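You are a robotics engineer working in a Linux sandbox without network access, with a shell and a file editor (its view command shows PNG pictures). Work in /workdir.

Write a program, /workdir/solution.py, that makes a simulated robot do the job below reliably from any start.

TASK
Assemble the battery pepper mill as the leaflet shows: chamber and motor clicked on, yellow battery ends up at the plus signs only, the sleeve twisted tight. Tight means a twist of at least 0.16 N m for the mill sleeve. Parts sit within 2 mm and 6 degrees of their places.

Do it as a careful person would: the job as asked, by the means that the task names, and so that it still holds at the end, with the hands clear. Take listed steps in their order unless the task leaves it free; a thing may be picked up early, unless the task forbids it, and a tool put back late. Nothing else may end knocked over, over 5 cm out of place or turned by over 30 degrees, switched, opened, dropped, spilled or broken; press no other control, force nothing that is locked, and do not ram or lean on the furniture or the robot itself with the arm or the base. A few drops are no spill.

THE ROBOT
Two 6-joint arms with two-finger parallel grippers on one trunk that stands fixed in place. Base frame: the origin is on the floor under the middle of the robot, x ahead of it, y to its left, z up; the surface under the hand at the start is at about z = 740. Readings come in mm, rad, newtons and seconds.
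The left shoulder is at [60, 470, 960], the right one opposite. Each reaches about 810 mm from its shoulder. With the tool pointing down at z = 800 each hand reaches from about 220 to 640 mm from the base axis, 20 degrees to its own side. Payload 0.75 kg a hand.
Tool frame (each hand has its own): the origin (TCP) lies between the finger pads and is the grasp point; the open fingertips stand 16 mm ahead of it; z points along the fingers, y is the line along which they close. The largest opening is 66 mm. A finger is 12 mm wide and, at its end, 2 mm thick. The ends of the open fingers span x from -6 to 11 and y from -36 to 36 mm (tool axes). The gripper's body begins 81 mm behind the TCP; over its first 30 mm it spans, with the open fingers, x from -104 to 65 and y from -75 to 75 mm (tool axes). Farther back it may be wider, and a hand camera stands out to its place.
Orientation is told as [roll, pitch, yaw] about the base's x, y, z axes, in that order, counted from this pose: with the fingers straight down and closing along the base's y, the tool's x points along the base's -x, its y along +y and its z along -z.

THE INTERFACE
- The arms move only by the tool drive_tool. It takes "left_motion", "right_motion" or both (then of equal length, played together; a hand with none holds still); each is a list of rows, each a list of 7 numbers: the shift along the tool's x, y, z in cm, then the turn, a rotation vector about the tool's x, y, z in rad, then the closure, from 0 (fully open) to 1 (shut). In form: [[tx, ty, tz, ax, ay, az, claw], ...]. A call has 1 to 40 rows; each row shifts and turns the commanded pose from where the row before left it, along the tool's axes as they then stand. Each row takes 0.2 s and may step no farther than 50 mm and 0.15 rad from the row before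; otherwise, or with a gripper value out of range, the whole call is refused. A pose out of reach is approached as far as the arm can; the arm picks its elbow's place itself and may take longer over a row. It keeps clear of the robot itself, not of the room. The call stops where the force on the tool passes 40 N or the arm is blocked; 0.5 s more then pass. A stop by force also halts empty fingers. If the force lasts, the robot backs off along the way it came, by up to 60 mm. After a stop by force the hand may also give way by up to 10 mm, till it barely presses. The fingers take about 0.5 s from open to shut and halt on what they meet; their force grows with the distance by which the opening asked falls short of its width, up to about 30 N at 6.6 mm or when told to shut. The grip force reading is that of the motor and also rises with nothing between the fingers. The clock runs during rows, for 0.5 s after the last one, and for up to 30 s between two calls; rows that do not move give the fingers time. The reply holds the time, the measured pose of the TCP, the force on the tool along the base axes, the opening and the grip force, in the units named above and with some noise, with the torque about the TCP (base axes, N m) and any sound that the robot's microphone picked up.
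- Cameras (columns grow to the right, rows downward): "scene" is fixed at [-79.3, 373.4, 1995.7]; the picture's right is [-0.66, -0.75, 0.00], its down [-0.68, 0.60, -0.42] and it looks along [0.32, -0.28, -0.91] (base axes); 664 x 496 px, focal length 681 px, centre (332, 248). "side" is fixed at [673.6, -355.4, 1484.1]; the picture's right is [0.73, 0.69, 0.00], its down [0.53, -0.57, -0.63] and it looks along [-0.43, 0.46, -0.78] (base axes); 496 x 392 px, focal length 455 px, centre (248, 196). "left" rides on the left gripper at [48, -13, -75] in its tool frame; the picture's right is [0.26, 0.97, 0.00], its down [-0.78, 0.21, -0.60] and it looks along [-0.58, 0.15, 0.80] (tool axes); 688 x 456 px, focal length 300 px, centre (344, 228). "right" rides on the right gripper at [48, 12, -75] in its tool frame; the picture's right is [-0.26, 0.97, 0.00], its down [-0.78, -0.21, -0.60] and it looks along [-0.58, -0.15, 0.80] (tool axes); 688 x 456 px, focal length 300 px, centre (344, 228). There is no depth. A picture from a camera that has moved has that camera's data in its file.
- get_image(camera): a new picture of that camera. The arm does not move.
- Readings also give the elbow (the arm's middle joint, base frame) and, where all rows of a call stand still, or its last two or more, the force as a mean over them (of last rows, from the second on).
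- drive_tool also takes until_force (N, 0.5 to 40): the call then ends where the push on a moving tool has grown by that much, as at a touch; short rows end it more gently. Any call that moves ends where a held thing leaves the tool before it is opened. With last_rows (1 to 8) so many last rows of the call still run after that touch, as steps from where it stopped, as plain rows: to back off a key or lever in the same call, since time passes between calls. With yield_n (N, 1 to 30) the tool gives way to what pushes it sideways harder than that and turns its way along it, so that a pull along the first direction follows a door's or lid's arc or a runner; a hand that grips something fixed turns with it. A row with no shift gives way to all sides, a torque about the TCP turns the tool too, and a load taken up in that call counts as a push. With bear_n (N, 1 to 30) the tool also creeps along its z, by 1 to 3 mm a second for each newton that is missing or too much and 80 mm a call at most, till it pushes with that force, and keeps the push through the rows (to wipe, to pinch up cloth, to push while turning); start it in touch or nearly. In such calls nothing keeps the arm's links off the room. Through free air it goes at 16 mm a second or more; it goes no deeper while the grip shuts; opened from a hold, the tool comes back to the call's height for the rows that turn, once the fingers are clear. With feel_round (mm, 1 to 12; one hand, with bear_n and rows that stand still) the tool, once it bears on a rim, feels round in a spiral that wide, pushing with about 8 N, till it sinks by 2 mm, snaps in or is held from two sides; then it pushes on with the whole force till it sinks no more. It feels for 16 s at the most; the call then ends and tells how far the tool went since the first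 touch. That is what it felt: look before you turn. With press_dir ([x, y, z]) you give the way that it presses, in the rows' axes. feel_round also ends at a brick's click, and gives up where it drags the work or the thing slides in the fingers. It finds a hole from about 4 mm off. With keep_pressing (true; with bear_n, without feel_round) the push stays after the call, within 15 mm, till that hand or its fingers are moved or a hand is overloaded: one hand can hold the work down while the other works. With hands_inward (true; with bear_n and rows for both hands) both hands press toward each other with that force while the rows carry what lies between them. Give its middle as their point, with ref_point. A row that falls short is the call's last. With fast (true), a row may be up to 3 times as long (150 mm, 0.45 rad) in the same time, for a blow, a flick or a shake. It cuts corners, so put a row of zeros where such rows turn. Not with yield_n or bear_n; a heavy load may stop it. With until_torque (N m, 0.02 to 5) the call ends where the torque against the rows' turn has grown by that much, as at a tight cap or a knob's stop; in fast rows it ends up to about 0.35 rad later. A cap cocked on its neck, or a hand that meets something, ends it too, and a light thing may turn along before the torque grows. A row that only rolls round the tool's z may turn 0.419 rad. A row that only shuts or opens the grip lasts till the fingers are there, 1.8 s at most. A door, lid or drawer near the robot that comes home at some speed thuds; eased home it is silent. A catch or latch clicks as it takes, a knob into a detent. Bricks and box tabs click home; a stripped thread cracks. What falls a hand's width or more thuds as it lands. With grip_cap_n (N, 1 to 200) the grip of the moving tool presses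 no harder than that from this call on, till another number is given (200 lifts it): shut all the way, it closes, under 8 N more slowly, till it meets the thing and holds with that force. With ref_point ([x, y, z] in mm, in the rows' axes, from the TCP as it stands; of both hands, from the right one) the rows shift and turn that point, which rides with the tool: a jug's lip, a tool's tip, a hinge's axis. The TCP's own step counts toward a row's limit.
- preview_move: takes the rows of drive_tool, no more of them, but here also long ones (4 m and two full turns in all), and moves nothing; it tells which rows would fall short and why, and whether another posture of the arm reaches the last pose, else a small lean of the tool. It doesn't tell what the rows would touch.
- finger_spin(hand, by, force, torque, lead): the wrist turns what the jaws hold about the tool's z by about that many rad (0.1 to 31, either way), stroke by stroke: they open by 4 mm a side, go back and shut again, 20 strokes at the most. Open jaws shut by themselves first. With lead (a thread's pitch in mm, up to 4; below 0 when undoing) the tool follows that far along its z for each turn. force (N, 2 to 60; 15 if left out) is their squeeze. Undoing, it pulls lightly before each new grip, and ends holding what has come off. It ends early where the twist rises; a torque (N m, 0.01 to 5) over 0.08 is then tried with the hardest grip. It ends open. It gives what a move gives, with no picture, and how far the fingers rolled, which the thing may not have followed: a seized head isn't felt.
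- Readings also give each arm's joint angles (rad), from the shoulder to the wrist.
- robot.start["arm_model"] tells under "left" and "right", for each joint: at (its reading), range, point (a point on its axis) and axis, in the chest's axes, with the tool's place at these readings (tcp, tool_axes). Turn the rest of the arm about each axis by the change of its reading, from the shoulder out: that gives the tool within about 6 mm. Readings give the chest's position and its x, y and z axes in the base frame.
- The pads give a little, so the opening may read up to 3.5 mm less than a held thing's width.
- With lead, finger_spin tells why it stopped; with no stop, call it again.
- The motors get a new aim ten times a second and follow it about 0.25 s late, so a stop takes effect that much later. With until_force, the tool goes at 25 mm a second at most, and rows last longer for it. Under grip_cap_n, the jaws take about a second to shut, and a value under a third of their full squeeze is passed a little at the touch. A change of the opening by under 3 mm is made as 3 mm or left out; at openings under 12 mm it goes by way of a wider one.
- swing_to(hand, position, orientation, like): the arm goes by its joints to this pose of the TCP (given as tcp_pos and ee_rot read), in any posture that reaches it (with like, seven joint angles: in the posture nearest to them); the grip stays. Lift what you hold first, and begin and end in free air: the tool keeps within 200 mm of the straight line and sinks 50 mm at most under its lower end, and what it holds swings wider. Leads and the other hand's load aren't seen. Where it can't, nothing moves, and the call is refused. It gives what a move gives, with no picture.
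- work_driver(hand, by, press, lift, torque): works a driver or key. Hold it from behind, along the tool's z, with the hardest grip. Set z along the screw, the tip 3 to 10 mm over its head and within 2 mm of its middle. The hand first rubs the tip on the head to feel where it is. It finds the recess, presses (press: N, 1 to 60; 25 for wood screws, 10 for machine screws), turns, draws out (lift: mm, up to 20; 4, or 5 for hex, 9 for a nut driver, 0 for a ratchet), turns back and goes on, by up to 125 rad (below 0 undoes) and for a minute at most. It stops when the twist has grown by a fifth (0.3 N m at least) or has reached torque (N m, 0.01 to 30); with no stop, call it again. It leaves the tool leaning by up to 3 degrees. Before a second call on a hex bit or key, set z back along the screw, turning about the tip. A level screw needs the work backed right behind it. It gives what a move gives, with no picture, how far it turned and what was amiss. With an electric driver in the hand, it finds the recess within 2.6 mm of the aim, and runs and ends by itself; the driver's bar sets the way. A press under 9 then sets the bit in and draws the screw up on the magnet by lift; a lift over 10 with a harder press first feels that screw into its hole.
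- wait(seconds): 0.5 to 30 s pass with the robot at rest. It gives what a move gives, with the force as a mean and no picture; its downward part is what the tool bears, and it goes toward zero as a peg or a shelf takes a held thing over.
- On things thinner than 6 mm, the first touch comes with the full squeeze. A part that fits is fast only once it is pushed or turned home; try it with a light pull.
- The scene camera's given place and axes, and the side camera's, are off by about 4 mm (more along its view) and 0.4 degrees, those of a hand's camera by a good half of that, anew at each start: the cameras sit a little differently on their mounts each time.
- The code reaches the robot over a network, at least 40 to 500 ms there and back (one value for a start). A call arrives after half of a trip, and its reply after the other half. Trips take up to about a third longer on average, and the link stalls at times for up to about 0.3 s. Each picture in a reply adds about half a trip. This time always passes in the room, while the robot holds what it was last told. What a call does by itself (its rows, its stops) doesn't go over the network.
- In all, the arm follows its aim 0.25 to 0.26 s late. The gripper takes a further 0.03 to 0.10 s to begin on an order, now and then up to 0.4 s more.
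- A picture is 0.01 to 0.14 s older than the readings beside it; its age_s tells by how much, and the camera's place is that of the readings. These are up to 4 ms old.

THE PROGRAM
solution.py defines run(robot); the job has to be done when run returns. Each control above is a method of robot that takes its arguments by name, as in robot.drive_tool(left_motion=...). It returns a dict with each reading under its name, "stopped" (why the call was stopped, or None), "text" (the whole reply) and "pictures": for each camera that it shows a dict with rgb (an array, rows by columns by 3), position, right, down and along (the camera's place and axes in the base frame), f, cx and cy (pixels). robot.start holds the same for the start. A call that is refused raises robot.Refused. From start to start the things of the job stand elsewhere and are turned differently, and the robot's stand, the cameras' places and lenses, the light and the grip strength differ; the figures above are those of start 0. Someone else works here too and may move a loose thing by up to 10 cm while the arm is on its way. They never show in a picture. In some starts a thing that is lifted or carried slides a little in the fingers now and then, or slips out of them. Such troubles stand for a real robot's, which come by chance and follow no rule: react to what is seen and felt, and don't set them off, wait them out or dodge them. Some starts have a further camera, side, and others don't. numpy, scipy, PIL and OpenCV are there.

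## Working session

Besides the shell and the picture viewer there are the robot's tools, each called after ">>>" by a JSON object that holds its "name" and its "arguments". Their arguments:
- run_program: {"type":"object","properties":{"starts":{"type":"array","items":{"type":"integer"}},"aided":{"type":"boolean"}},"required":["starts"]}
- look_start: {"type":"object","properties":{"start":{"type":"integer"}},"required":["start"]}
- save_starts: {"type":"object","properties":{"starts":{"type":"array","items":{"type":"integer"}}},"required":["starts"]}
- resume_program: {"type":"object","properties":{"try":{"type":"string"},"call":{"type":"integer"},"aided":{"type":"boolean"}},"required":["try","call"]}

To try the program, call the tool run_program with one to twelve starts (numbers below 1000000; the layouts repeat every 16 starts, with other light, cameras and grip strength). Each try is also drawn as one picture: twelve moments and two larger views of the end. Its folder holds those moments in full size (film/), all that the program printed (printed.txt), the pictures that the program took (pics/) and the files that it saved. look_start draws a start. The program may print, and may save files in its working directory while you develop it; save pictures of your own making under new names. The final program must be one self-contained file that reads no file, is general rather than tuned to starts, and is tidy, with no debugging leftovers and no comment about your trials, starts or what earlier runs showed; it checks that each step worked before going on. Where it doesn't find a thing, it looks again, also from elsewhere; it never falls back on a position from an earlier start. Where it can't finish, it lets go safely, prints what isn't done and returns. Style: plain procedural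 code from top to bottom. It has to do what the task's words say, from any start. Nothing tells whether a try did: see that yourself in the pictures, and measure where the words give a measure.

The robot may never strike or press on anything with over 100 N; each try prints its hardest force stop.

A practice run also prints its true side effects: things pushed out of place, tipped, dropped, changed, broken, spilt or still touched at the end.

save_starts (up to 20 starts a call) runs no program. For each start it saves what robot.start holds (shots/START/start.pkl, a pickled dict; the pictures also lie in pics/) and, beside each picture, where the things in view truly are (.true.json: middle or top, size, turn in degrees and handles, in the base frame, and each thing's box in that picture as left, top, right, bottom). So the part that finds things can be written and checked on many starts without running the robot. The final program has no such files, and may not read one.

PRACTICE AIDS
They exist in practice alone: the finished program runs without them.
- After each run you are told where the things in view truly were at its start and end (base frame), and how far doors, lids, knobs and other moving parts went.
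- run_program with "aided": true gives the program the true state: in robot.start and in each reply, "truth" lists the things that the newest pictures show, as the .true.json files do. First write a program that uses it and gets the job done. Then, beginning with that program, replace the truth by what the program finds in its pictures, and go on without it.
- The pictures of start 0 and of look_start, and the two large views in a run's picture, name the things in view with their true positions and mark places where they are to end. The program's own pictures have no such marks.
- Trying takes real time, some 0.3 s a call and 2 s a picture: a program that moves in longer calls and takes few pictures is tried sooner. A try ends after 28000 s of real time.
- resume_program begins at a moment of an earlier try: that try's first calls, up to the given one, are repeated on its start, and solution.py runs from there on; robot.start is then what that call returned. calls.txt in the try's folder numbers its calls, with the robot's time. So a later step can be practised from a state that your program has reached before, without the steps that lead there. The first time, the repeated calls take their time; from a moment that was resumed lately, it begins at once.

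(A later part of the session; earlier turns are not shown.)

>>> {"name": "run_program", "arguments": {"starts": [113,114,116,117,118,119]}}

```text
start 113: the program ran to its end; ended at 1689 s after 1386 calls; force stops 0; side effects: none; picture: runs/031_start113/film.png
truly, at the start (base frame, mm): mill foot middle [472.0, 134.0, 760.0], turned -114.0 degrees; burr ring middle [582.0, 99.0, 748.0], turned 125.0 degrees; burr shaft middle [590.0, 236.0, 769.0], turned 79.0 degrees; battery middle [406.0, 25.0, 757.0], turned -95.0 degrees; battery middle [402.0, -21.0, 757.0], turned -95.0 degrees; battery middle [398.0, -67.0, 757.0], turned -95.0 degrees; battery middle [393.0, -113.0, 757.0], turned -95.0 degrees; pepper chamber middle [525.0, 427.0, 772.0], turned 1.0 degrees; motor unit middle [507.0, 246.0, 764.0], turned -103.0 degrees; mill sleeve middle [491.0, -4.0, 776.0], turned -36.0 degrees; battery parts board middle [450.0, -48.0, 749.0], turned -95.0 degrees; grinder parts board middle [475.0, 385.0, 745.0], turned -94.0 degrees; mint chocolate middle [320.0, -305.0, 748.0], turned -93.0 degrees; milk chocolate middle [395.0, -305.0, 748.0], turned -87.0 degrees; marshmallow pack middle [480.0, -303.0, 752.0], turned -94.0 degrees; cracker pack middle [580.0, -287.0, 751.0], turned -88.0 degrees
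truly, at the end (base frame, mm): mill foot middle [298.0, 80.0, 760.0], turned 175.0 degrees; burr ring middle [298.0, 80.0, 773.0], turned -138.0 degrees; burr shaft middle [298.0, 81.0, 794.0], turned -52.0 degrees; battery middle [403.0, 17.0, 757.0], turned -94.0 degrees; battery middle [308.0, 87.0, 906.0], turned 158.0 degrees; battery middle [291.0, 91.0, 906.0], turned 28.0 degrees; battery middle [305.0, 70.0, 906.0], turned 31.0 degrees; pepper chamber middle [298.0, 80.0, 797.0], turned -60.0 degrees; motor unit middle [298.0, 80.0, 865.0], turned 75.0 degrees; mill sleeve middle [487.0, -10.0, 776.0], turned -34.0 degrees; mint chocolate middle [320.0, -305.0, 748.0], turned -93.0 degrees; milk chocolate middle [395.0, -305.0, 748.0], turned -87.0 degrees; brown pizza box left front ear middle [358.0, -402.0, 741.0], turned to -0.0 degrees (shut 90.0, open 0.0); marshmallow pack middle [480.0, -303.0, 752.0], turned -94.0 degrees; brown pizza box inner wall middle [306.0, -505.0, 741.0], turned to 0.0 degrees (shut 90.0, open 0.0); brown pizza box wall top middle [333.0, -505.0, 741.0], turned to -0.0 degrees (shut 90.0, open 0.0)
truly, parts that move: brown pizza box left front ear turns from 90 (shut) to 0 (open) degrees: -0 at the start, -0 to -0 on the way, -0 at the end; brown pizza box inner wall turns from 90 (shut) to 0 (open) degrees: 0 at the start, 0 to 0 on the way, 0 at the end; brown pizza box wall top turns from 90 (shut) to 0 (open) degrees: -0 at the start, -0 to -0 on the way, -0 at the end; brown pizza box front wall turns from 90 (shut) to 0 (open) degrees: -0 at the start, -0 to -0 on the way, -0 at the end; brown pizza box left side turns from 90 (shut) to 0 (open) degrees: 0 at the start, 0 to 0 on the way, 0 at the end; brown pizza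 box left back ear turns from 90 (shut) to 0 (open) degrees: 0 at the start, 0 to 0 on the way, 0 at the end
['put on the battery', 'put on the sleeve', 'twist the sleeve tight']

start 114: the program did not end by itself; ended at 1233 s after 932 calls; force stops 0; side effects: none; picture: runs/031_start114/film.png
truly, at the start (base frame, mm): mill foot middle [396.0, 43.0, 760.0], turned -83.0 degrees; burr ring middle [448.0, 393.0, 748.0], turned -153.0 degrees; burr shaft middle [358.0, 170.0, 779.0], turned -133.0 degrees; battery middle [358.0, -65.0, 757.0], turned -97.0 degrees; battery middle [353.0, -110.0, 757.0], turned -97.0 degrees; battery middle [347.0, -156.0, 757.0], turned -97.0 degrees; battery middle [341.0, -202.0, 757.0], turned -97.0 degrees; pepper chamber middle [462.0, 206.0, 772.0], turned -66.0 degrees; motor unit middle [349.0, 230.0, 774.0], turned 132.0 degrees; mill sleeve middle [469.0, -198.0, 776.0], turned 78.0 degrees; grinder parts board middle [390.0, 254.0, 745.0], turned -88.0 degrees; battery parts board middle [399.0, -139.0, 749.0], turned -97.0 degrees
truly, at the end (base frame, mm): mill foot middle [309.0, 59.0, 760.0], turned -121.0 degrees; burr ring middle [309.0, 60.0, 773.0], turned -174.0 degrees; burr shaft middle [358.0, 170.0, 779.0], turned -133.0 degrees; battery middle [358.0, -65.0, 757.0], turned -97.0 degrees; battery middle [353.0, -110.0, 757.0], turned -97.0 degrees; battery middle [347.0, -156.0, 757.0], turned -97.0 degrees; battery middle [341.0, -202.0, 757.0], turned -97.0 degrees; pepper chamber middle [462.0, 206.0, 772.0], turned -66.0 degrees; motor unit middle [349.0, 230.0, 774.0], turned 132.0 degrees; mill sleeve middle [469.0, -198.0, 776.0], turned 78.0 degrees; mint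 chocolate middle [270.0, -405.0, 748.0], turned -93.0 degrees; milk chocolate middle [345.0, -405.0, 748.0], turned -87.0 degrees; grinder parts board middle [390.0, 254.0, 745.0], turned -88.0 degrees; marshmallow pack middle [430.0, -403.0, 752.0], turned -94.0 degrees; brown pizza box left front ear middle [308.0, -502.0, 741.0], turned to -0.0 degrees (shut 90.0, open 0.0); brown pizza box left side middle [418.0, -502.0, 741.0], turned to 0.0 degrees (shut 90.0, open 0.0)
truly, parts that move: brown pizza box left front ear turns from 90 (shut) to 0 (open) degrees: -0 at the start, -0 to -0 on the way, -0 at the end; brown pizza box left side turns from 90 (shut) to 0 (open) degrees: 0 at the start, 0 to 0 on the way, 0 at the end; brown pizza box left back ear turns from 90 (shut) to 0 (open) degrees: 0 at the start, 0 to 0 on the way, 0 at the end; brown pizza box inner wall turns from 90 (shut) to 0 (open) degrees: 0 at the start, 0 to 0 on the way, 0 at the end; brown pizza box front wall turns from 90 (shut) to 0 (open) degrees: -0 at the start, -0 to -0 on the way, -0 at the end; brown pizza box wall top turns from 90 (shut) to 0 (open) degrees: -0 at the start, -0 to -0 on the way, -0 at the end; brown pizza box left lid wing turns from 90 (shut) to 0 (open) degrees: 0 at the start, 0 to 0 on the way, 0 at the end; brown pizza box back wall turns from 90 (shut) to 0 (open) degrees: -0 at the start, -0 to -0 on the way, -0 at the end

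start 116: the program ran to its end; ended at 326 s after 309 calls; force stops 0; side effects: none; picture: runs/031_start116/film.png
truly, at the start (base frame, mm): mill foot middle [507.0, 113.0, 760.0], turned -80.0 degrees; burr ring middle [548.0, 344.0, 758.0], turned 60.0 degrees; burr shaft middle [604.0, 186.0, 769.0], turned -69.0 degrees; battery middle [455.0, -37.0, 757.0], turned -90.0 degrees; battery middle [455.0, -83.0, 757.0], turned -90.0 degrees; battery middle [455.0, -129.0, 757.0], turned -90.0 degrees; battery middle [455.0, -175.0, 757.0], turned -90.0 degrees; pepper chamber middle [493.0, 397.0, 772.0], turned -56.0 degrees; motor unit middle [358.0, 396.0, 770.0], turned 158.0 degrees; mill sleeve middle [597.0, -70.0, 776.0], turned -152.0 degrees; battery parts board middle [505.0, -105.0, 749.0], turned -90.0 degrees; grinder parts board middle [490.0, 333.0, 745.0], turned -103.0 degrees; mint chocolate middle [370.0, -355.0, 748.0], turned -93.0 degrees; milk chocolate middle [445.0, -355.0, 748.0], turned -87.0 degrees; marshmallow pack middle [530.0, -353.0, 752.0], turned -94.0 degrees
truly, at the end (base frame, mm): mill foot middle [366.0, 76.0, 760.0], turned -41.0 degrees; burr ring middle [548.0, 344.0, 758.0], turned 60.0 degrees; burr shaft middle [604.0, 186.0, 769.0], turned -69.0 degrees; battery middle [455.0, -37.0, 757.0], turned -90.0 degrees; battery middle [455.0, -83.0, 757.0], turned -90.0 degrees; battery middle [455.0, -129.0, 757.0], turned -90.0 degrees; battery middle [455.0, -175.0, 757.0], turned -90.0 degrees; pepper chamber middle [493.0, 397.0, 772.0], turned -56.0 degrees; motor unit middle [358.0, 396.0, 770.0], turned 158.0 degrees; mill sleeve middle [597.0, -70.0, 776.0], turned -152.0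 degrees; mint chocolate middle [370.0, -355.0, 748.0], turned -93.0 degrees; milk chocolate middle [445.0, -355.0, 748.0], turned -87.0 degrees; brown pizza box left front ear middle [408.0, -452.0, 741.0], turned to -0.0 degrees (shut 90.0, open 0.0); grinder parts board middle [490.0, 333.0, 745.0], turned -103.0 degrees; marshmallow pack middle [530.0, -353.0, 752.0], turned -94.0 degrees; brown pizza box inner wall middle [356.0, -555.0, 741.0], turned to 0.0 degrees (shut 90.0, open 0.0)
truly, parts that move: brown pizza box left front ear turns from 90 (shut) to 0 (open) degrees: -0 at the start, -0 to -0 on the way, -0 at the end; brown pizza box inner wall turns from 90 (shut) to 0 (open) degrees: 0 at the start, 0 to 0 on the way, 0 at the end; brown pizza box wall top turns from 90 (shut) to 0 (open) degrees: -0 at the start, -0 to -0 on the way, -0 at the end; brown pizza box left side turns from 90 (shut) to 0 (open) degrees: 0 at the start, 0 to 0 on the way, 0 at the end; brown pizza box front wall turns from 90 (shut) to 0 (open) degrees: -0 at the start, -0 to -0 on the way, -0 at the end
['put on the burr ring', 'put on the burr shaft', 'put on the chamber', 'put on the motor', 'put on the battery', 'put on the battery', 'put on the battery', 'put on the battery', 'put on the sleeve', 'twist the sleeve tight']

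start 117: the program did not end by itself; ended at 1620 s after 1230 calls; force stops 0; side effects: none; picture: runs/031_start117/film.png
truly, at the start (base frame, mm): mill foot middle [497.0, 46.0, 760.0], turned -96.0 degrees; burr ring middle [499.0, 119.0, 748.0], turned 58.0 degrees; burr shaft middle [543.0, 137.0, 769.0], turned -171.0 degrees; battery middle [405.0, -84.0, 757.0], turned -97.0 degrees; battery middle [399.0, -129.0, 757.0], turned -97.0 degrees; battery middle [394.0, -175.0, 757.0], turned -97.0 degrees; battery middle [388.0, -220.0, 757.0], turned -97.0 degrees; pepper chamber middle [562.0, 257.0, 769.0], turned -143.0 degrees; motor unit middle [367.0, 404.0, 764.0], turned 105.0 degrees; mill sleeve middle [528.0, -158.0, 776.0], turned -142.0 degrees; grinder parts board middle [450.0, 266.0, 745.0], turned -92.0 degrees; battery parts board middle [446.0, -158.0, 749.0], turned -97.0 degrees; mint chocolate middle [320.0, -405.0, 748.0], turned -93.0 degrees
truly, at the end (base frame, mm): mill foot middle [321.0, 58.0, 760.0], turned -165.0 degrees; burr ring middle [321.0, 59.0, 773.0], turned 108.0 degrees; burr shaft middle [321.0, 59.0, 794.0], turned -116.0 degrees; battery middle [328.0, 69.0, 906.0], turned -172.0 degrees; battery middle [314.0, 47.0, 906.0], turned -174.0 degrees; battery middle [331.0, 52.0, 906.0], turned 27.0 degrees; battery middle [309.0, 64.0, 906.0], turned -1.0 degrees; pepper chamber middle [321.0, 58.0, 797.0], turned 56.0 degrees; motor unit middle [321.0, 58.0, 865.0], turned 106.0 degrees; mill sleeve middle [521.0, -166.0, 775.0], turned -138.0 degrees; mint chocolate middle [320.0, -405.0, 748.0], turned -93.0 degrees; milk chocolate middle [395.0, -405.0, 748.0], turned -87.0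 degrees; grinder parts board middle [450.0, 266.0, 745.0], turned -92.0 degrees; brown pizza box left front ear middle [358.0, -502.0, 741.0], turned to -0.0 degrees (shut 90.0, open 0.0); marshmallow pack middle [480.0, -403.0, 752.0], turned -94.0 degrees; battery parts board middle [445.0, -163.0, 749.0], turned -96.0 degrees
truly, parts that move: brown pizza box left front ear turns from 90 (shut) to 0 (open) degrees: -0 at the start, -0 to -0 on the way, -0 at the end; brown pizza box left side turns from 90 (shut) to 0 (open) degrees: 0 at the start, 0 to 0 on the way, 0 at the end; brown pizza box inner wall turns from 90 (shut) to 0 (open) degrees: 0 at the start, 0 to 0 on the way, 0 at the end; brown pizza box wall top turns from 90 (shut) to 0 (open) degrees: -0 at the start, -0 to -0 on the way, -0 at the end; brown pizza box front wall turns from 90 (shut) to 0 (open) degrees: -0 at the start, -0 to -0 on the way, -0 at the end

start 118: the program did not end by itself; ended at 800 s after 548 calls; force stops 0; side effects: none; picture: runs/031_start118/film.png
truly, at the start (base frame, mm): mill foot middle [370.0, 79.0, 760.0], turned -76.0 degrees; burr ring middle [453.0, 443.0, 753.0], turned -145.0 degrees; burr shaft middle [495.0, 181.0, 769.0], turned 114.0 degrees; battery middle [305.0, -37.0, 757.0], turned -90.0 degrees; battery middle [305.0, -83.0, 757.0], turned -90.0 degrees; battery middle [305.0, -129.0, 757.0], turned -90.0 degrees; battery middle [305.0, -175.0, 757.0], turned -90.0 degrees; pepper chamber middle [421.0, 324.0, 772.0], turned -120.0 degrees; motor unit middle [371.0, 208.0, 770.0], turned -100.0 degrees; mill sleeve middle [453.0, -123.0, 776.0], turned 177.0 degrees; battery parts board middle [355.0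, -105.0, 749.0], turned -90.0 degrees; grinder parts board middle [379.0, 342.0, 745.0], turned -94.0 degrees; marshmallow pack middle [380.0, -352.0, 752.0], turned -94.0 degrees; milk chocolate middle [295.0, -355.0, 748.0], turned -87.0 degrees; cracker pack middle [480.0, -337.0, 751.0], turned -88.0 degrees; leaflet middle [643.0, 116.0, 873.0], turned -96.0 degrees
truly, at the end (base frame, mm): mill foot middle [370.0, 79.0, 760.0], turned -76.0 degrees; burr ring middle [453.0, 443.0, 753.0], turned -145.0 degrees; burr shaft middle [495.0, 181.0, 769.0], turned 114.0 degrees; battery middle [305.0, -37.0, 757.0], turned -90.0 degrees; battery middle [305.0, -83.0, 757.0], turned -90.0 degrees; battery middle [305.0, -129.0, 757.0], turned -90.0 degrees; battery middle [305.0, -175.0, 757.0], turned -90.0 degrees; pepper chamber middle [421.0, 324.0, 772.0], turned -120.0 degrees; motor unit middle [371.0, 208.0, 770.0], turned -100.0 degrees; mill sleeve middle [453.0, -123.0, 776.0], turned 177.0 degrees; grinder parts board middle [379.0, 342.0, 745.0], turned -94.0 degrees; milk chocolate middle [295.0, -355.0, 748.0], turned -87.0 degrees; marshmallow pack middle [380.0, -352.0, 752.0], turned -94.0 degrees; mint chocolate middle [220.0, -355.0, 748.0], turned -93.0 degrees; brown pizza box left front ear middle [259.0, -452.0, 741.0], turned to -0.0 degrees (shut 90.0, open 0.0); brown pizza box left side middle [368.0, -452.0, 741.0], turned to 0.0 degrees (shut 90.0, open 0.0)
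truly, parts that move: brown pizza box left front ear turns from 90 (shut) to 0 (open) degrees: -0 at the start, -0 to -0 on the way, -0 at the end; brown pizza box left side turns from 90 (shut) to 0 (open) degrees: 0 at the start, 0 to 0 on the way, 0 at the end; brown pizza box left back ear turns from 90 (shut) to 0 (open) degrees: 0 at the start, 0 to 0 on the way, 0 at the end; brown pizza box front wall turns from 90 (shut) to 0 (open) degrees: -0 at the start, -0 to -0 on the way, -0 at the end; brown pizza box wall top turns from 90 (shut) to 0 (open) degrees: -0 at the start, -0 to -0 on the way, -0 at the end

start 119: the program ran to its end; ended at 1559 s after 1134 calls; force stops 0; side effects: none; picture: runs/031_start119/film.png
truly, at the start (base frame, mm): mill foot middle [427.0, -9.0, 760.0], turned -122.0 degrees; burr ring middle [302.0, 98.0, 753.0], turned -60.0 degrees; burr shaft middle [488.0, -36.0, 769.0], turned -67.0 degrees; battery middle [356.0, -174.0, 757.0], turned -96.0 degrees; battery middle [351.0, -219.0, 757.0], turned -96.0 degrees; battery middle [346.0, -265.0, 757.0], turned -96.0 degrees; battery middle [341.0, -311.0, 757.0], turned -96.0 degrees; pepper chamber middle [524.0, 139.0, 769.0], turned -21.0 degrees; motor unit middle [344.0, 286.0, 764.0], turned 118.0 degrees; mill sleeve middle [497.0, -252.0, 775.0], turned 149.0 degrees; battery parts board middle [398.0, -247.0, 749.0], turned -96.0 degrees; grinder parts board middle [400.0, 174.0, 745.0], turned -76.0 degrees; milk chocolate middle [345.0, -505.0, 748.0], turned -87.0 degrees; marshmallow pack middle [430.0, -502.0, 752.0], turned -94.0 degrees; mint chocolate middle [270.0, -505.0, 748.0], turned -93.0 degrees; cracker pack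 middle [530.0, -487.0, 751.0], turned -88.0 degrees
truly, at the end (base frame, mm): mill foot middle [259.0, 33.0, 760.0], turned -38.0 degrees; burr ring middle [259.0, 34.0, 773.0], turned -3.0 degrees; burr shaft middle [259.0, 34.0, 794.0], turned -23.0 degrees; battery middle [248.0, 38.0, 906.0], turned 104.0 degrees; battery middle [255.0, 22.0, 906.0], turned -5.0 degrees; battery middle [263.0, 45.0, 906.0], turned -9.0 degrees; battery middle [270.0, 29.0, 906.0], turned 163.0 degrees; pepper chamber middle [259.0, 33.0, 797.0], turned 155.0 degrees; motor unit middle [259.0, 33.0, 865.0], turned 23.0 degrees; mill sleeve middle [259.0, 33.0, 896.0], turned 69.0 degrees; battery parts board middle [396.0, -252.0, 749.0], turned -95.0 degrees; mint chocolate middle [270.0, -505.0, 748.0], turned -93.0 degrees; milk chocolate middle [345.0, -505.0, 748.0], turned -87.0 degrees; grinder parts board middle [400.0, 174.0, 745.0], turned -76.0 degrees; marshmallow pack middle [430.0, -502.0, 752.0], turned -94.0 degrees; brown pizza box left front ear middle [309.0, -602.0, 741.0], turned to -0.0 degrees (shut 90.0, open 0.0)
truly, parts that move: brown pizza box left front ear turns from 90 (shut) to 0 (open) degrees: -0 at the start, -0 to -0 on the way, -0 at the end; brown pizza box left side turns from 90 (shut) to 0 (open) degrees: 0 at the start, 0 to 0 on the way, 0 at the end; brown pizza box left back ear turns from 90 (shut) to 0 (open) degrees: 0 at the start, 0 to 0 on the way, 0 at the end; brown pizza box left lid wing turns from 90 (shut) to 0 (open) degrees: 0 at the start, 0 to 0 on the way, 0 at the end
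[]
```

```bash
cd /workdir; for d in runs/031*; do echo $d; grep -E '^[0-9]+ s:|Error|Not done|assembled|heard: (pop|thud|crack)' $d/log.txt | cut -c1-150 | head -20; done
```

```text
runs/031_start113
239 s: the left hand finds no way to bring the burr ring to the mill
575 s: the motor stops 8 mm over its place
606 s: the motor stops 8 mm over its place
638 s: the motor stops 8 mm over its place
669 s: the motor stops 8 mm over its place
700 s: the motor stops 8 mm over its place
743 s: the motor stops 8 mm over its place
773 s: the motor stops 8 mm over its place
806 s: the motor stops 8 mm over its place
1153 s: the battery is not where it was taken to be
1247 s: not to be seen: battery
1354 s: not to be seen: battery
1463 s: not to be seen: battery
1570 s: not to be seen: battery
1676 s: not to be seen: battery
Not done: put on the battery, put on the sleeve, twist the sleeve tight
runs/031_start114
254 s: the burr ring is not where it was taken to be
375 s: the burr ring is not where it was taken to be
500 s: the burr ring is not where it was taken to be
630 s: the burr ring is not where it was taken to be
734 s: not to be seen: burr ring
879 s: the burr ring is not where it was taken to be
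998 s: the burr ring is not where it was taken to be
1122 s: the burr ring is not where it was taken to be
runs/031_start116
175 s: it found no way there; nothing moved
184 s: it found no way there; nothing moved
192 s: it found no way there; nothing moved
201 s: it found no way there; nothing moved
210 s: it found no way there; nothing moved
219 s: it found no way there; nothing moved
229 s: it found no way there; nothing moved
237 s: it found no way there; nothing moved
246 s: it found no way there; nothing moved
255 s: it found no way there; nothing moved
263 s: it found no way there; nothing moved
272 s: it found no way there; nothing moved
281 s: it found no way there; nothing moved
289 s: it found no way there; nothing moved
298 s: it found no way there; nothing moved
Not done: put on the burr ring, put on the burr shaft, put on the chamber, put on the motor, put on the battery, put on the battery, put on the batter
runs/031_start117
250 s: the left hand finds no way to bring the burr ring to the mill
1062 s: the sleeve is not where it was taken to be
1166 s: not to be seen: sleeve
1280 s: not to be seen: sleeve
1394 s: not to be seen: sleeve
1508 s: not to be seen: sleeve
runs/031_start118
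100 s: not to be seen: sleeve
229 s: not to be seen: foot, chamber
359 s: not to be seen: foot
486 s: not to be seen: foot
609 s: not to be seen: foot, burr shaft
731 s: not to be seen: foot
runs/031_start119
260 s: the burr ring is not where it was taken to be
1067 s: the battery stops 34 mm over its place
1104 s: the battery stops 34 mm over its place
1141 s: the battery stops 34 mm over its place
The mill is assembled and twisted tight.
```

```bash
cd /workdir; ls runs/031_start118 | tr '\n' ' '; for s in 114 117 118; do tail -3 runs/031_start$s/printed.txt; tail -2 runs/031_start$s/calls.txt; grep '=== mill' runs/031_start$s/log.txt | tail -2; done; free -m; dmesg 2>/dev/null | tail -3; du -sh runs; df -h /workdir | tail -1
```

```text
calls.txt ck_1.pkl ck_2.pkl ck_3.pkl ck_4.pkl ck_5.pkl ck_6.pkl film film.png log.txt pics printed.txt solution.py 931 1228.8 s get_image
932 1232.8 s drive_tool
=== mill 1 [309.5  60.5 740.9] cpu 148
=== mill 1 [309.5  60.5 740.9] cpu 149
1229 1616.9 s get_image
1230 1620.3 s drive_tool
=== mill 9 [320.7  60.3 739.8] cpu 119
=== mill 9 [320.9  60.  739.9] cpu 125
547 799.9 s wait
548 800.0 s get_image
=== mill 0 [] cpu 140
=== mill 0 [] cpu 160
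               total        used        free      shared  buff/cache   available
Mem:            3984         316        3205          13         688        3668
Swap:              0           0           0
2.7G	runs
/dev/vda        252G  4.3G   77G   6% /
```

```bash
cd /workdir; cat > dev/lg.sh <<'EOF'
#!/bin/bash
# lg.sh RUN [from-regex] [lines] : compact log
f=$(ls -d runs/$1*)/log.txt
sed -E 's/np\.(float|int)(32|64)//g; s/\(\(([0-9.]+)\)/(\1/g' $f | grep -vE "${X:-^DEV (fit|glide|centre|press)}" | awk -v p="${2:-.}" '$0~p{s=1} s' | head -${3:-60} | cut -c1-${W:-200}
EOF
chmod +x dev/lg.sh; dev/lg.sh 031_start119 . 130 | grep -v CHECKP
```

```text
DEV cal 734 3088 0.36417994439262624 0.3238061349246874 [-1.98  1.68  3.89] [ 0.22 -2.22 -0.03]
DEV cal 860 3553 0.448459266799318 0.31615202644573853 [-2.02  1.56  3.75] [ 0.14 -2.24 -0.32]
DEV cal 886 3697 0.3319419104920559 0.22245402819291124 [-2.    1.63  3.9 ] [ 0.12 -2.22 -0.33]
DEV found sleeve [([502.0, -249.0, 773.0], 0.59)]
DEV found foot [([429.0, -6.0, 761.0], 0.82)]
DEV found motor [([344.0, 289.0, 763.0], 0.53)]
DEV found battery [([354.0, -217.0, 757.0], 0.64)]
DEV found battery [([359.0, -171.0, 756.0], 0.61)]
DEV found battery [([345.0, -309.0, 757.0], 0.66)]
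DEV found battery [([350.0, -263.0, 756.0], 0.64)]
DEV found burr ring [([303.0, 101.0, 752.0], 0.83), ([301.0, 99.0, 753.0], 0.39)]
DEV found chamber [([525.0, 143.0, 769.0], 0.6)]
DEV found burr shaft [([490.0, -33.0, 770.0], 0.6)]
=== mill 0 [] cpu 34
DEV foot [429.  -6. 740.] 0.0 [260.  30. 740.] 0.79
DEV examine foot [(0.53, 478, 2), (0.51, 475, 0), (0.3, 294, 178), (0.26, 296, 180)] [-0.5 -0.2  0. ] [428.4  -6.3 760.9]
DEV plan foot 0.94 right (30, 5) 149.6
DEV closed foot 49.7 28.1
=== mill 0 [] cpu 37
DEV foot [260.  31. 740.] 0.79 [260.  30. 740.] 0.79
DEV examine foot [(0.55, 484, 0), (0.55, 484, 0), (0.39, 275, 179), (0.3, 279, 180)] [-0.4  0.8  0.6] [259.4  32.2 760.7]
=== mill 1 [259.3  32.1 740.2] cpu 38
DEV examine burr ring [(0.43, 203, 152), (0.44, 193, 27)] [-0.4  0.3  0.7] [303.1 100.8 752.7]
DEV plan burr ring 0.58 left (0, 11.5) 250.0
260 s: the burr ring is not where it was taken to be
=== mill 1 [259.3  32.1 740.2] cpu 41
DEV found burr ring [([275.0, 153.0, 748.0], 0.84)]
=== mill 1 [259.6  32.3 740. ] cpu 49
DEV examine burr ring [(0.71, 209, 1), (0.69, 205, 0), (0.71, 210, 179), (0.69, 210, 180)] [-0.2 -0.2  0.5] [275.2 153.1 748.3]
DEV plan burr ring 0.66 left (0, 11.5) 389.1
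DEV closed burr ring 24.2 29.1
DEV height 11.0 entry 16 release 11 [-0.9  1.9  3.6]
DEV off seat burr ring [ 0.4 -0.5 -0.1] 0.4 0.72 116 
=== mill 2 [260.   32.6 739.7] cpu 52
DEV examine burr shaft [(0.57, 298, 0), (0.58, 298, 0), (0.16, 275, 174), (0.13, 272, 180)] [ 0.2 -0.2 -0.7] [490.4 -32.9 768.7]
DEV plan burr shaft 0.95 right (30, 11) 472.0
DEV closed burr shaft 10.6 25.6
DEV height 0.4 entry 16 release 0 [ 0.  -1.6  3.6]
DEV off seat burr shaft [-0.5  0.8  0.1] 0.7 0.55 209 
=== mill 3 [259.2  32.  739.9] cpu 57
DEV examine chamber [(0.55, 549, 20), (0.14, 566, 0), (0.4, 564, 161), (0.14, 551, 180)] [0.2 0.1 0.4] [524.9 142.9 769.8]
DEV plan chamber 0.95 left (30, 5) 564.0
DEV closed chamber 48.4 28.8
DEV height 1.9 entry 7 release 0 [-2.3  1.6  4.8]
   #461 drive_tool {}: heard: snap
DEV eased 16 [ 0.2  0.5 -1.4] [-3.4  2.2  6.1]
DEV off seat chamber [ 0.9 -0.2 -0.4] 0.8 0.68 452 heard: snap
=== mill 4 [259.7  31.2 740.4] cpu 60
DEV examine motor [(0.38, 567, 92), (0.21, 597, 88)] [ 0.4 -0.2  0.5] [344.3 289.  763.4]
DEV plan motor 0.38 left (90, 10) 673.1
DEV closed motor 43.6 28.0
DEV height 2.2 entry 7 release 0 [ 4.2 -2.3  1.2]
   #540 drive_tool {}: heard: snap
DEV eased 16 [-0.5  0.5 -1.1] [ 3.7 -2.1  4.7]
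DEV off seat motor [ 0.5 -2.   0.9] 0.8 0.59 455 heard: snap
=== mill 5 [259.7  31.3 739.8] cpu 65
DEV examine battery [(0.45, 192, 88), (0.37, 202, 92)] [-0.2  0.2  0.1] [ 354.1 -217.2  756.8]
DEV plan battery 0.34 right (90, 11.8) 792.9
DEV closed battery 12.8 27.2
DEV height 29.1 entry 36 release 30 [-0.5 -2.2  2.1]
DEV off seat battery [-0.   0.3  0.5] 0.3 0.62 120 
=== mill 6 [259.4  32.5 739.7] cpu 86
DEV examine battery [(0.43, 213, 89), (0.35, 211, 92)] [-0.3 -0.1  0.3] [ 349.4 -263.2  757. ]
DEV plan battery 0.36 right (90, 11.8) 906.5
DEV closed battery 12.8 26.8
DEV height 28.5 entry 36 release 30 [-7.1 -6.9  3.5]
DEV off seat battery [-0.7 -0.6 -0.1] 0.7 0.58 88 
=== mill 7 [260.9  30.6 740.1] cpu 95
DEV examine battery [(0.47, 216, 89), (0.39, 220, 91)] [-0.2 -1.6  0.2] [ 344.9 -310.7  756.8]
DEV plan battery 0.26 right (90, 11.8) 1012.0
DEV closed battery 12.5 26.9
DEV height 34.2 entry 36 release 30 [-1.3 -2.9  3.8]
1067 s: the battery stops 34 mm over its place
=== mill 7 [259.7  32.1 739.8] cpu 102
DEV plan battery 0.82 right (91, 11.8) 1073.1
DEV height 34.5 entry 36 release 30 [6.1 3.2 4.1]
1104 s: the battery stops 34 mm over its place
=== mill 7 [259.5  32.2 739.8] cpu 104
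DEV plan battery 0.83 right (90, 11.8) 1110.1
DEV height 34.0 entry 36 release 30 [0.3 0.9 2.8]
1141 s: the battery stops 34 mm over its place
=== mill 7 [259.6  33.  740. ] cpu 107
DEV plan battery 0.82 right (90, 11.8) 1147.7
DEV height 33.5 entry 36 release 30 [-2.8 -3.9  4.9]
DEV off seat battery [-0.2 -0.6 -0.2] 0.1 0.5 70 
=== mill 8 [259.8  33.7 740.1] cpu 111
DEV examine battery [(0.49, 223, 89), (0.4, 223, 91)] [-1.4 -3.   0.2] [ 357.6 -174.3  756.7]
DEV plan battery 0.24 right (90, 11.8) 1211.6
DEV closed battery 12.5 25.9
DEV height 32.8 entry 36 release 30 [-1.1 -2.4  3.6]
DEV off seat battery [ 0.8 -0.3 -0.2] 0.9 0.4 62 
=== mill 9 [260.4  34.2 740. ] cpu 117
DEV examine sleeve [(0.36, 596, 89), (0.25, 585, 91)] [-2.3 -3.2  2. ] [ 499.7 -252.2  774.9]
DEV plan sleeve 0.92 right (45, 4) 1302.2
DEV closed sleeve 49.5 28.9
DEV height 0.0 entry 91 release 0 [1.5 1.5 5.1]
DEV off seat sleeve [ 1.2  0.9 -0.1] 0.8 0.46 526 
=== mill 10 [259.4  32.5 739.4] cpu 123
DEV closed sleeve 49.9 27.5
DEV closed chamber 48.8 28.8
DEV holder [ 0.6 -0.3 74.6] 1.0
DEV twist -0.02 [0.   0.12 0.14 0.07 0.16 0.2  0.27 0.33 0.35 0.51 0.52 0.58] [ 0.  -0.1 18.1] 
=== mill 10 [258.1  33.4 739.4] cpu 125
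The mill is assembled and twisted tight.
```

```bash
cd /workdir; ls runs/031_start118/pics | head -8; ls runs/031_start118/pics | wc -l; head -8 runs/031_start118/calls.txt; dev/lg.sh 031_start116 . 32 | grep -v CHECKP | tail -16; echo; dev/lg.sh 031_start118 . 70 | grep -v 'CHECKP\|battery\|==='
```

```text
000_left.json
000_left.png
000_right.json
000_right.png
000_scene.json
000_scene.png
000_side.json
000_side.png
344
1 1.8 s drive_tool
2 2.7 s drive_tool
3 4.3 s drive_tool
4 5.4 s wait
5 5.5 s get_image
6 6.6 s drive_tool
7 7.8 s wait
8 7.9 s get_image
=== mill 0 [] cpu 42
DEV foot [507. 113. 740.] 0.0 [310.  60. 740.] 0.9
DEV examine foot [(0.54, 465, 2), (0.51, 468, 0), (0.31, 266, 175), (0.28, 303, 180)] [ 0.5  0.3 -0.6] [507.3 113.1 759.4]
DEV plan foot 0.89 left (30, 5) 136.7
DEV closed foot 50.0 29.7
   #125 drive_tool {}: left hand out of reach, approached as far as the arm can: row 1 (row 1: the arm would meet the robot's body; short by 8.0 mm and 0.0 rad)
175 s: it found no way there; nothing moved
=== mill 0 [] cpu 44
DEV foot [-11.   1.  22.] 0 [310.  60. 740.] 0.9
DEV plan foot 0.95 left (29, 5) 178.4
   #135 drive_tool {}: left hand out of reach, approached as far as the arm can: row 1 (row 1: the arm would meet the robot's body; short by 7.0 mm and 0.017 rad)
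184 s: it found no way there; nothing moved
=== mill 0 [] cpu 44
DEV foot [-11.   1.  22.] 0 [310.  60. 740.] 0.9
DEV plan foot 0.94 left (29, 5) 186.9
   #145 drive_tool {}: left hand out of reach, approached as far as the arm can: row 1 (row 1: the arm would meet the robot's body; short by 5.0 mm and 0.017 rad)

DEV cal 652 2667 0.2652685728930143 0.2905540629008969 [ 1.62 -1.    3.03] [-0.93 -0.32 -0.01]
DEV cal 819 3299 0.31800936541980307 0.30745469069446923 [ 1.5  -1.13  2.98] [-1.03 -0.28 -0.03]
DEV cal 800 3264 0.254297881752752 0.22599197949947084 [ 1.56 -1.06  3.04] [-1.04 -0.22  0.03]
DEV found sleeve []
DEV found foot [([422.0, -105.0, 763.0], 0.32)]
DEV found motor [([371.0, 213.0, 768.0], 0.51)]
DEV found burr ring [([451.0, 449.0, 755.0], 0.75), ([452.0, 453.0, 754.0], 0.39)]
DEV found chamber [([222.0, -358.0, 767.0], 0.39)]
DEV found burr shaft [([728.0, -405.0, 748.0], 0.3)]
100 s: not to be seen: sleeve
DEV found sleeve [([457.0, -117.0, 774.0], 0.63)]
DEV found foot []
DEV found chamber []
DEV found burr shaft [([723.0, -305.0, 750.0], 0.32), ([728.0, -406.0, 748.0], 0.3)]
229 s: not to be seen: foot, chamber
DEV found foot []
DEV found chamber [([420.0, 329.0, 773.0], 0.66)]
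DEV found burr shaft [([218.0, -344.0, 750.0], 0.33)]
359 s: not to be seen: foot
DEV found foot []
DEV found burr shaft [([218.0, -345.0, 750.0], 0.32), ([728.0, -406.0, 748.0], 0.3)]
486 s: not to be seen: foot
DEV found foot []
DEV found burr shaft []
609 s: not to be seen: foot, burr shaft
DEV found foot []
DEV found burr shaft [([216.0, -357.0, 748.0], 0.31), ([719.0, -386.0, 757.0], 0.31)]
731 s: not to be seen: foot
```

```bash
cd /workdir; ls; wc -l dev/src/*; ls runs | tail -12; free -m
```

```text
dev
pics
runs
shots
solution.py
start0
    97 dev/src/a_head.py
    90 dev/src/b_kin.py
   125 dev/src/c_move.py
   109 dev/src/d_cam.py
   149 dev/src/d_shape.py
   148 dev/src/e_cal.py
   206 dev/src/f_fit.py
   217 dev/src/g_find.py
   170 dev/src/h_plan.py
    77 dev/src/i_look.py
   224 dev/src/j_grip.py
   198 dev/src/k_pick.py
   183 dev/src/l_place.py
    97 dev/src/m_twist.py
    91 dev/src/n_search.py
    75 dev/src/o_main.py
    51 dev/src/z_dev.py
  2307 total
025_start0
026_start0
027_start0
028_start0
029_start0
030_start0
031_start113
031_start114
031_start116
031_start117
031_start118
031_start119
               total        used        free      shared  buff/cache   available
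Mem:            3984         301        3487          13         420        3682
Swap:              0           0           0
```

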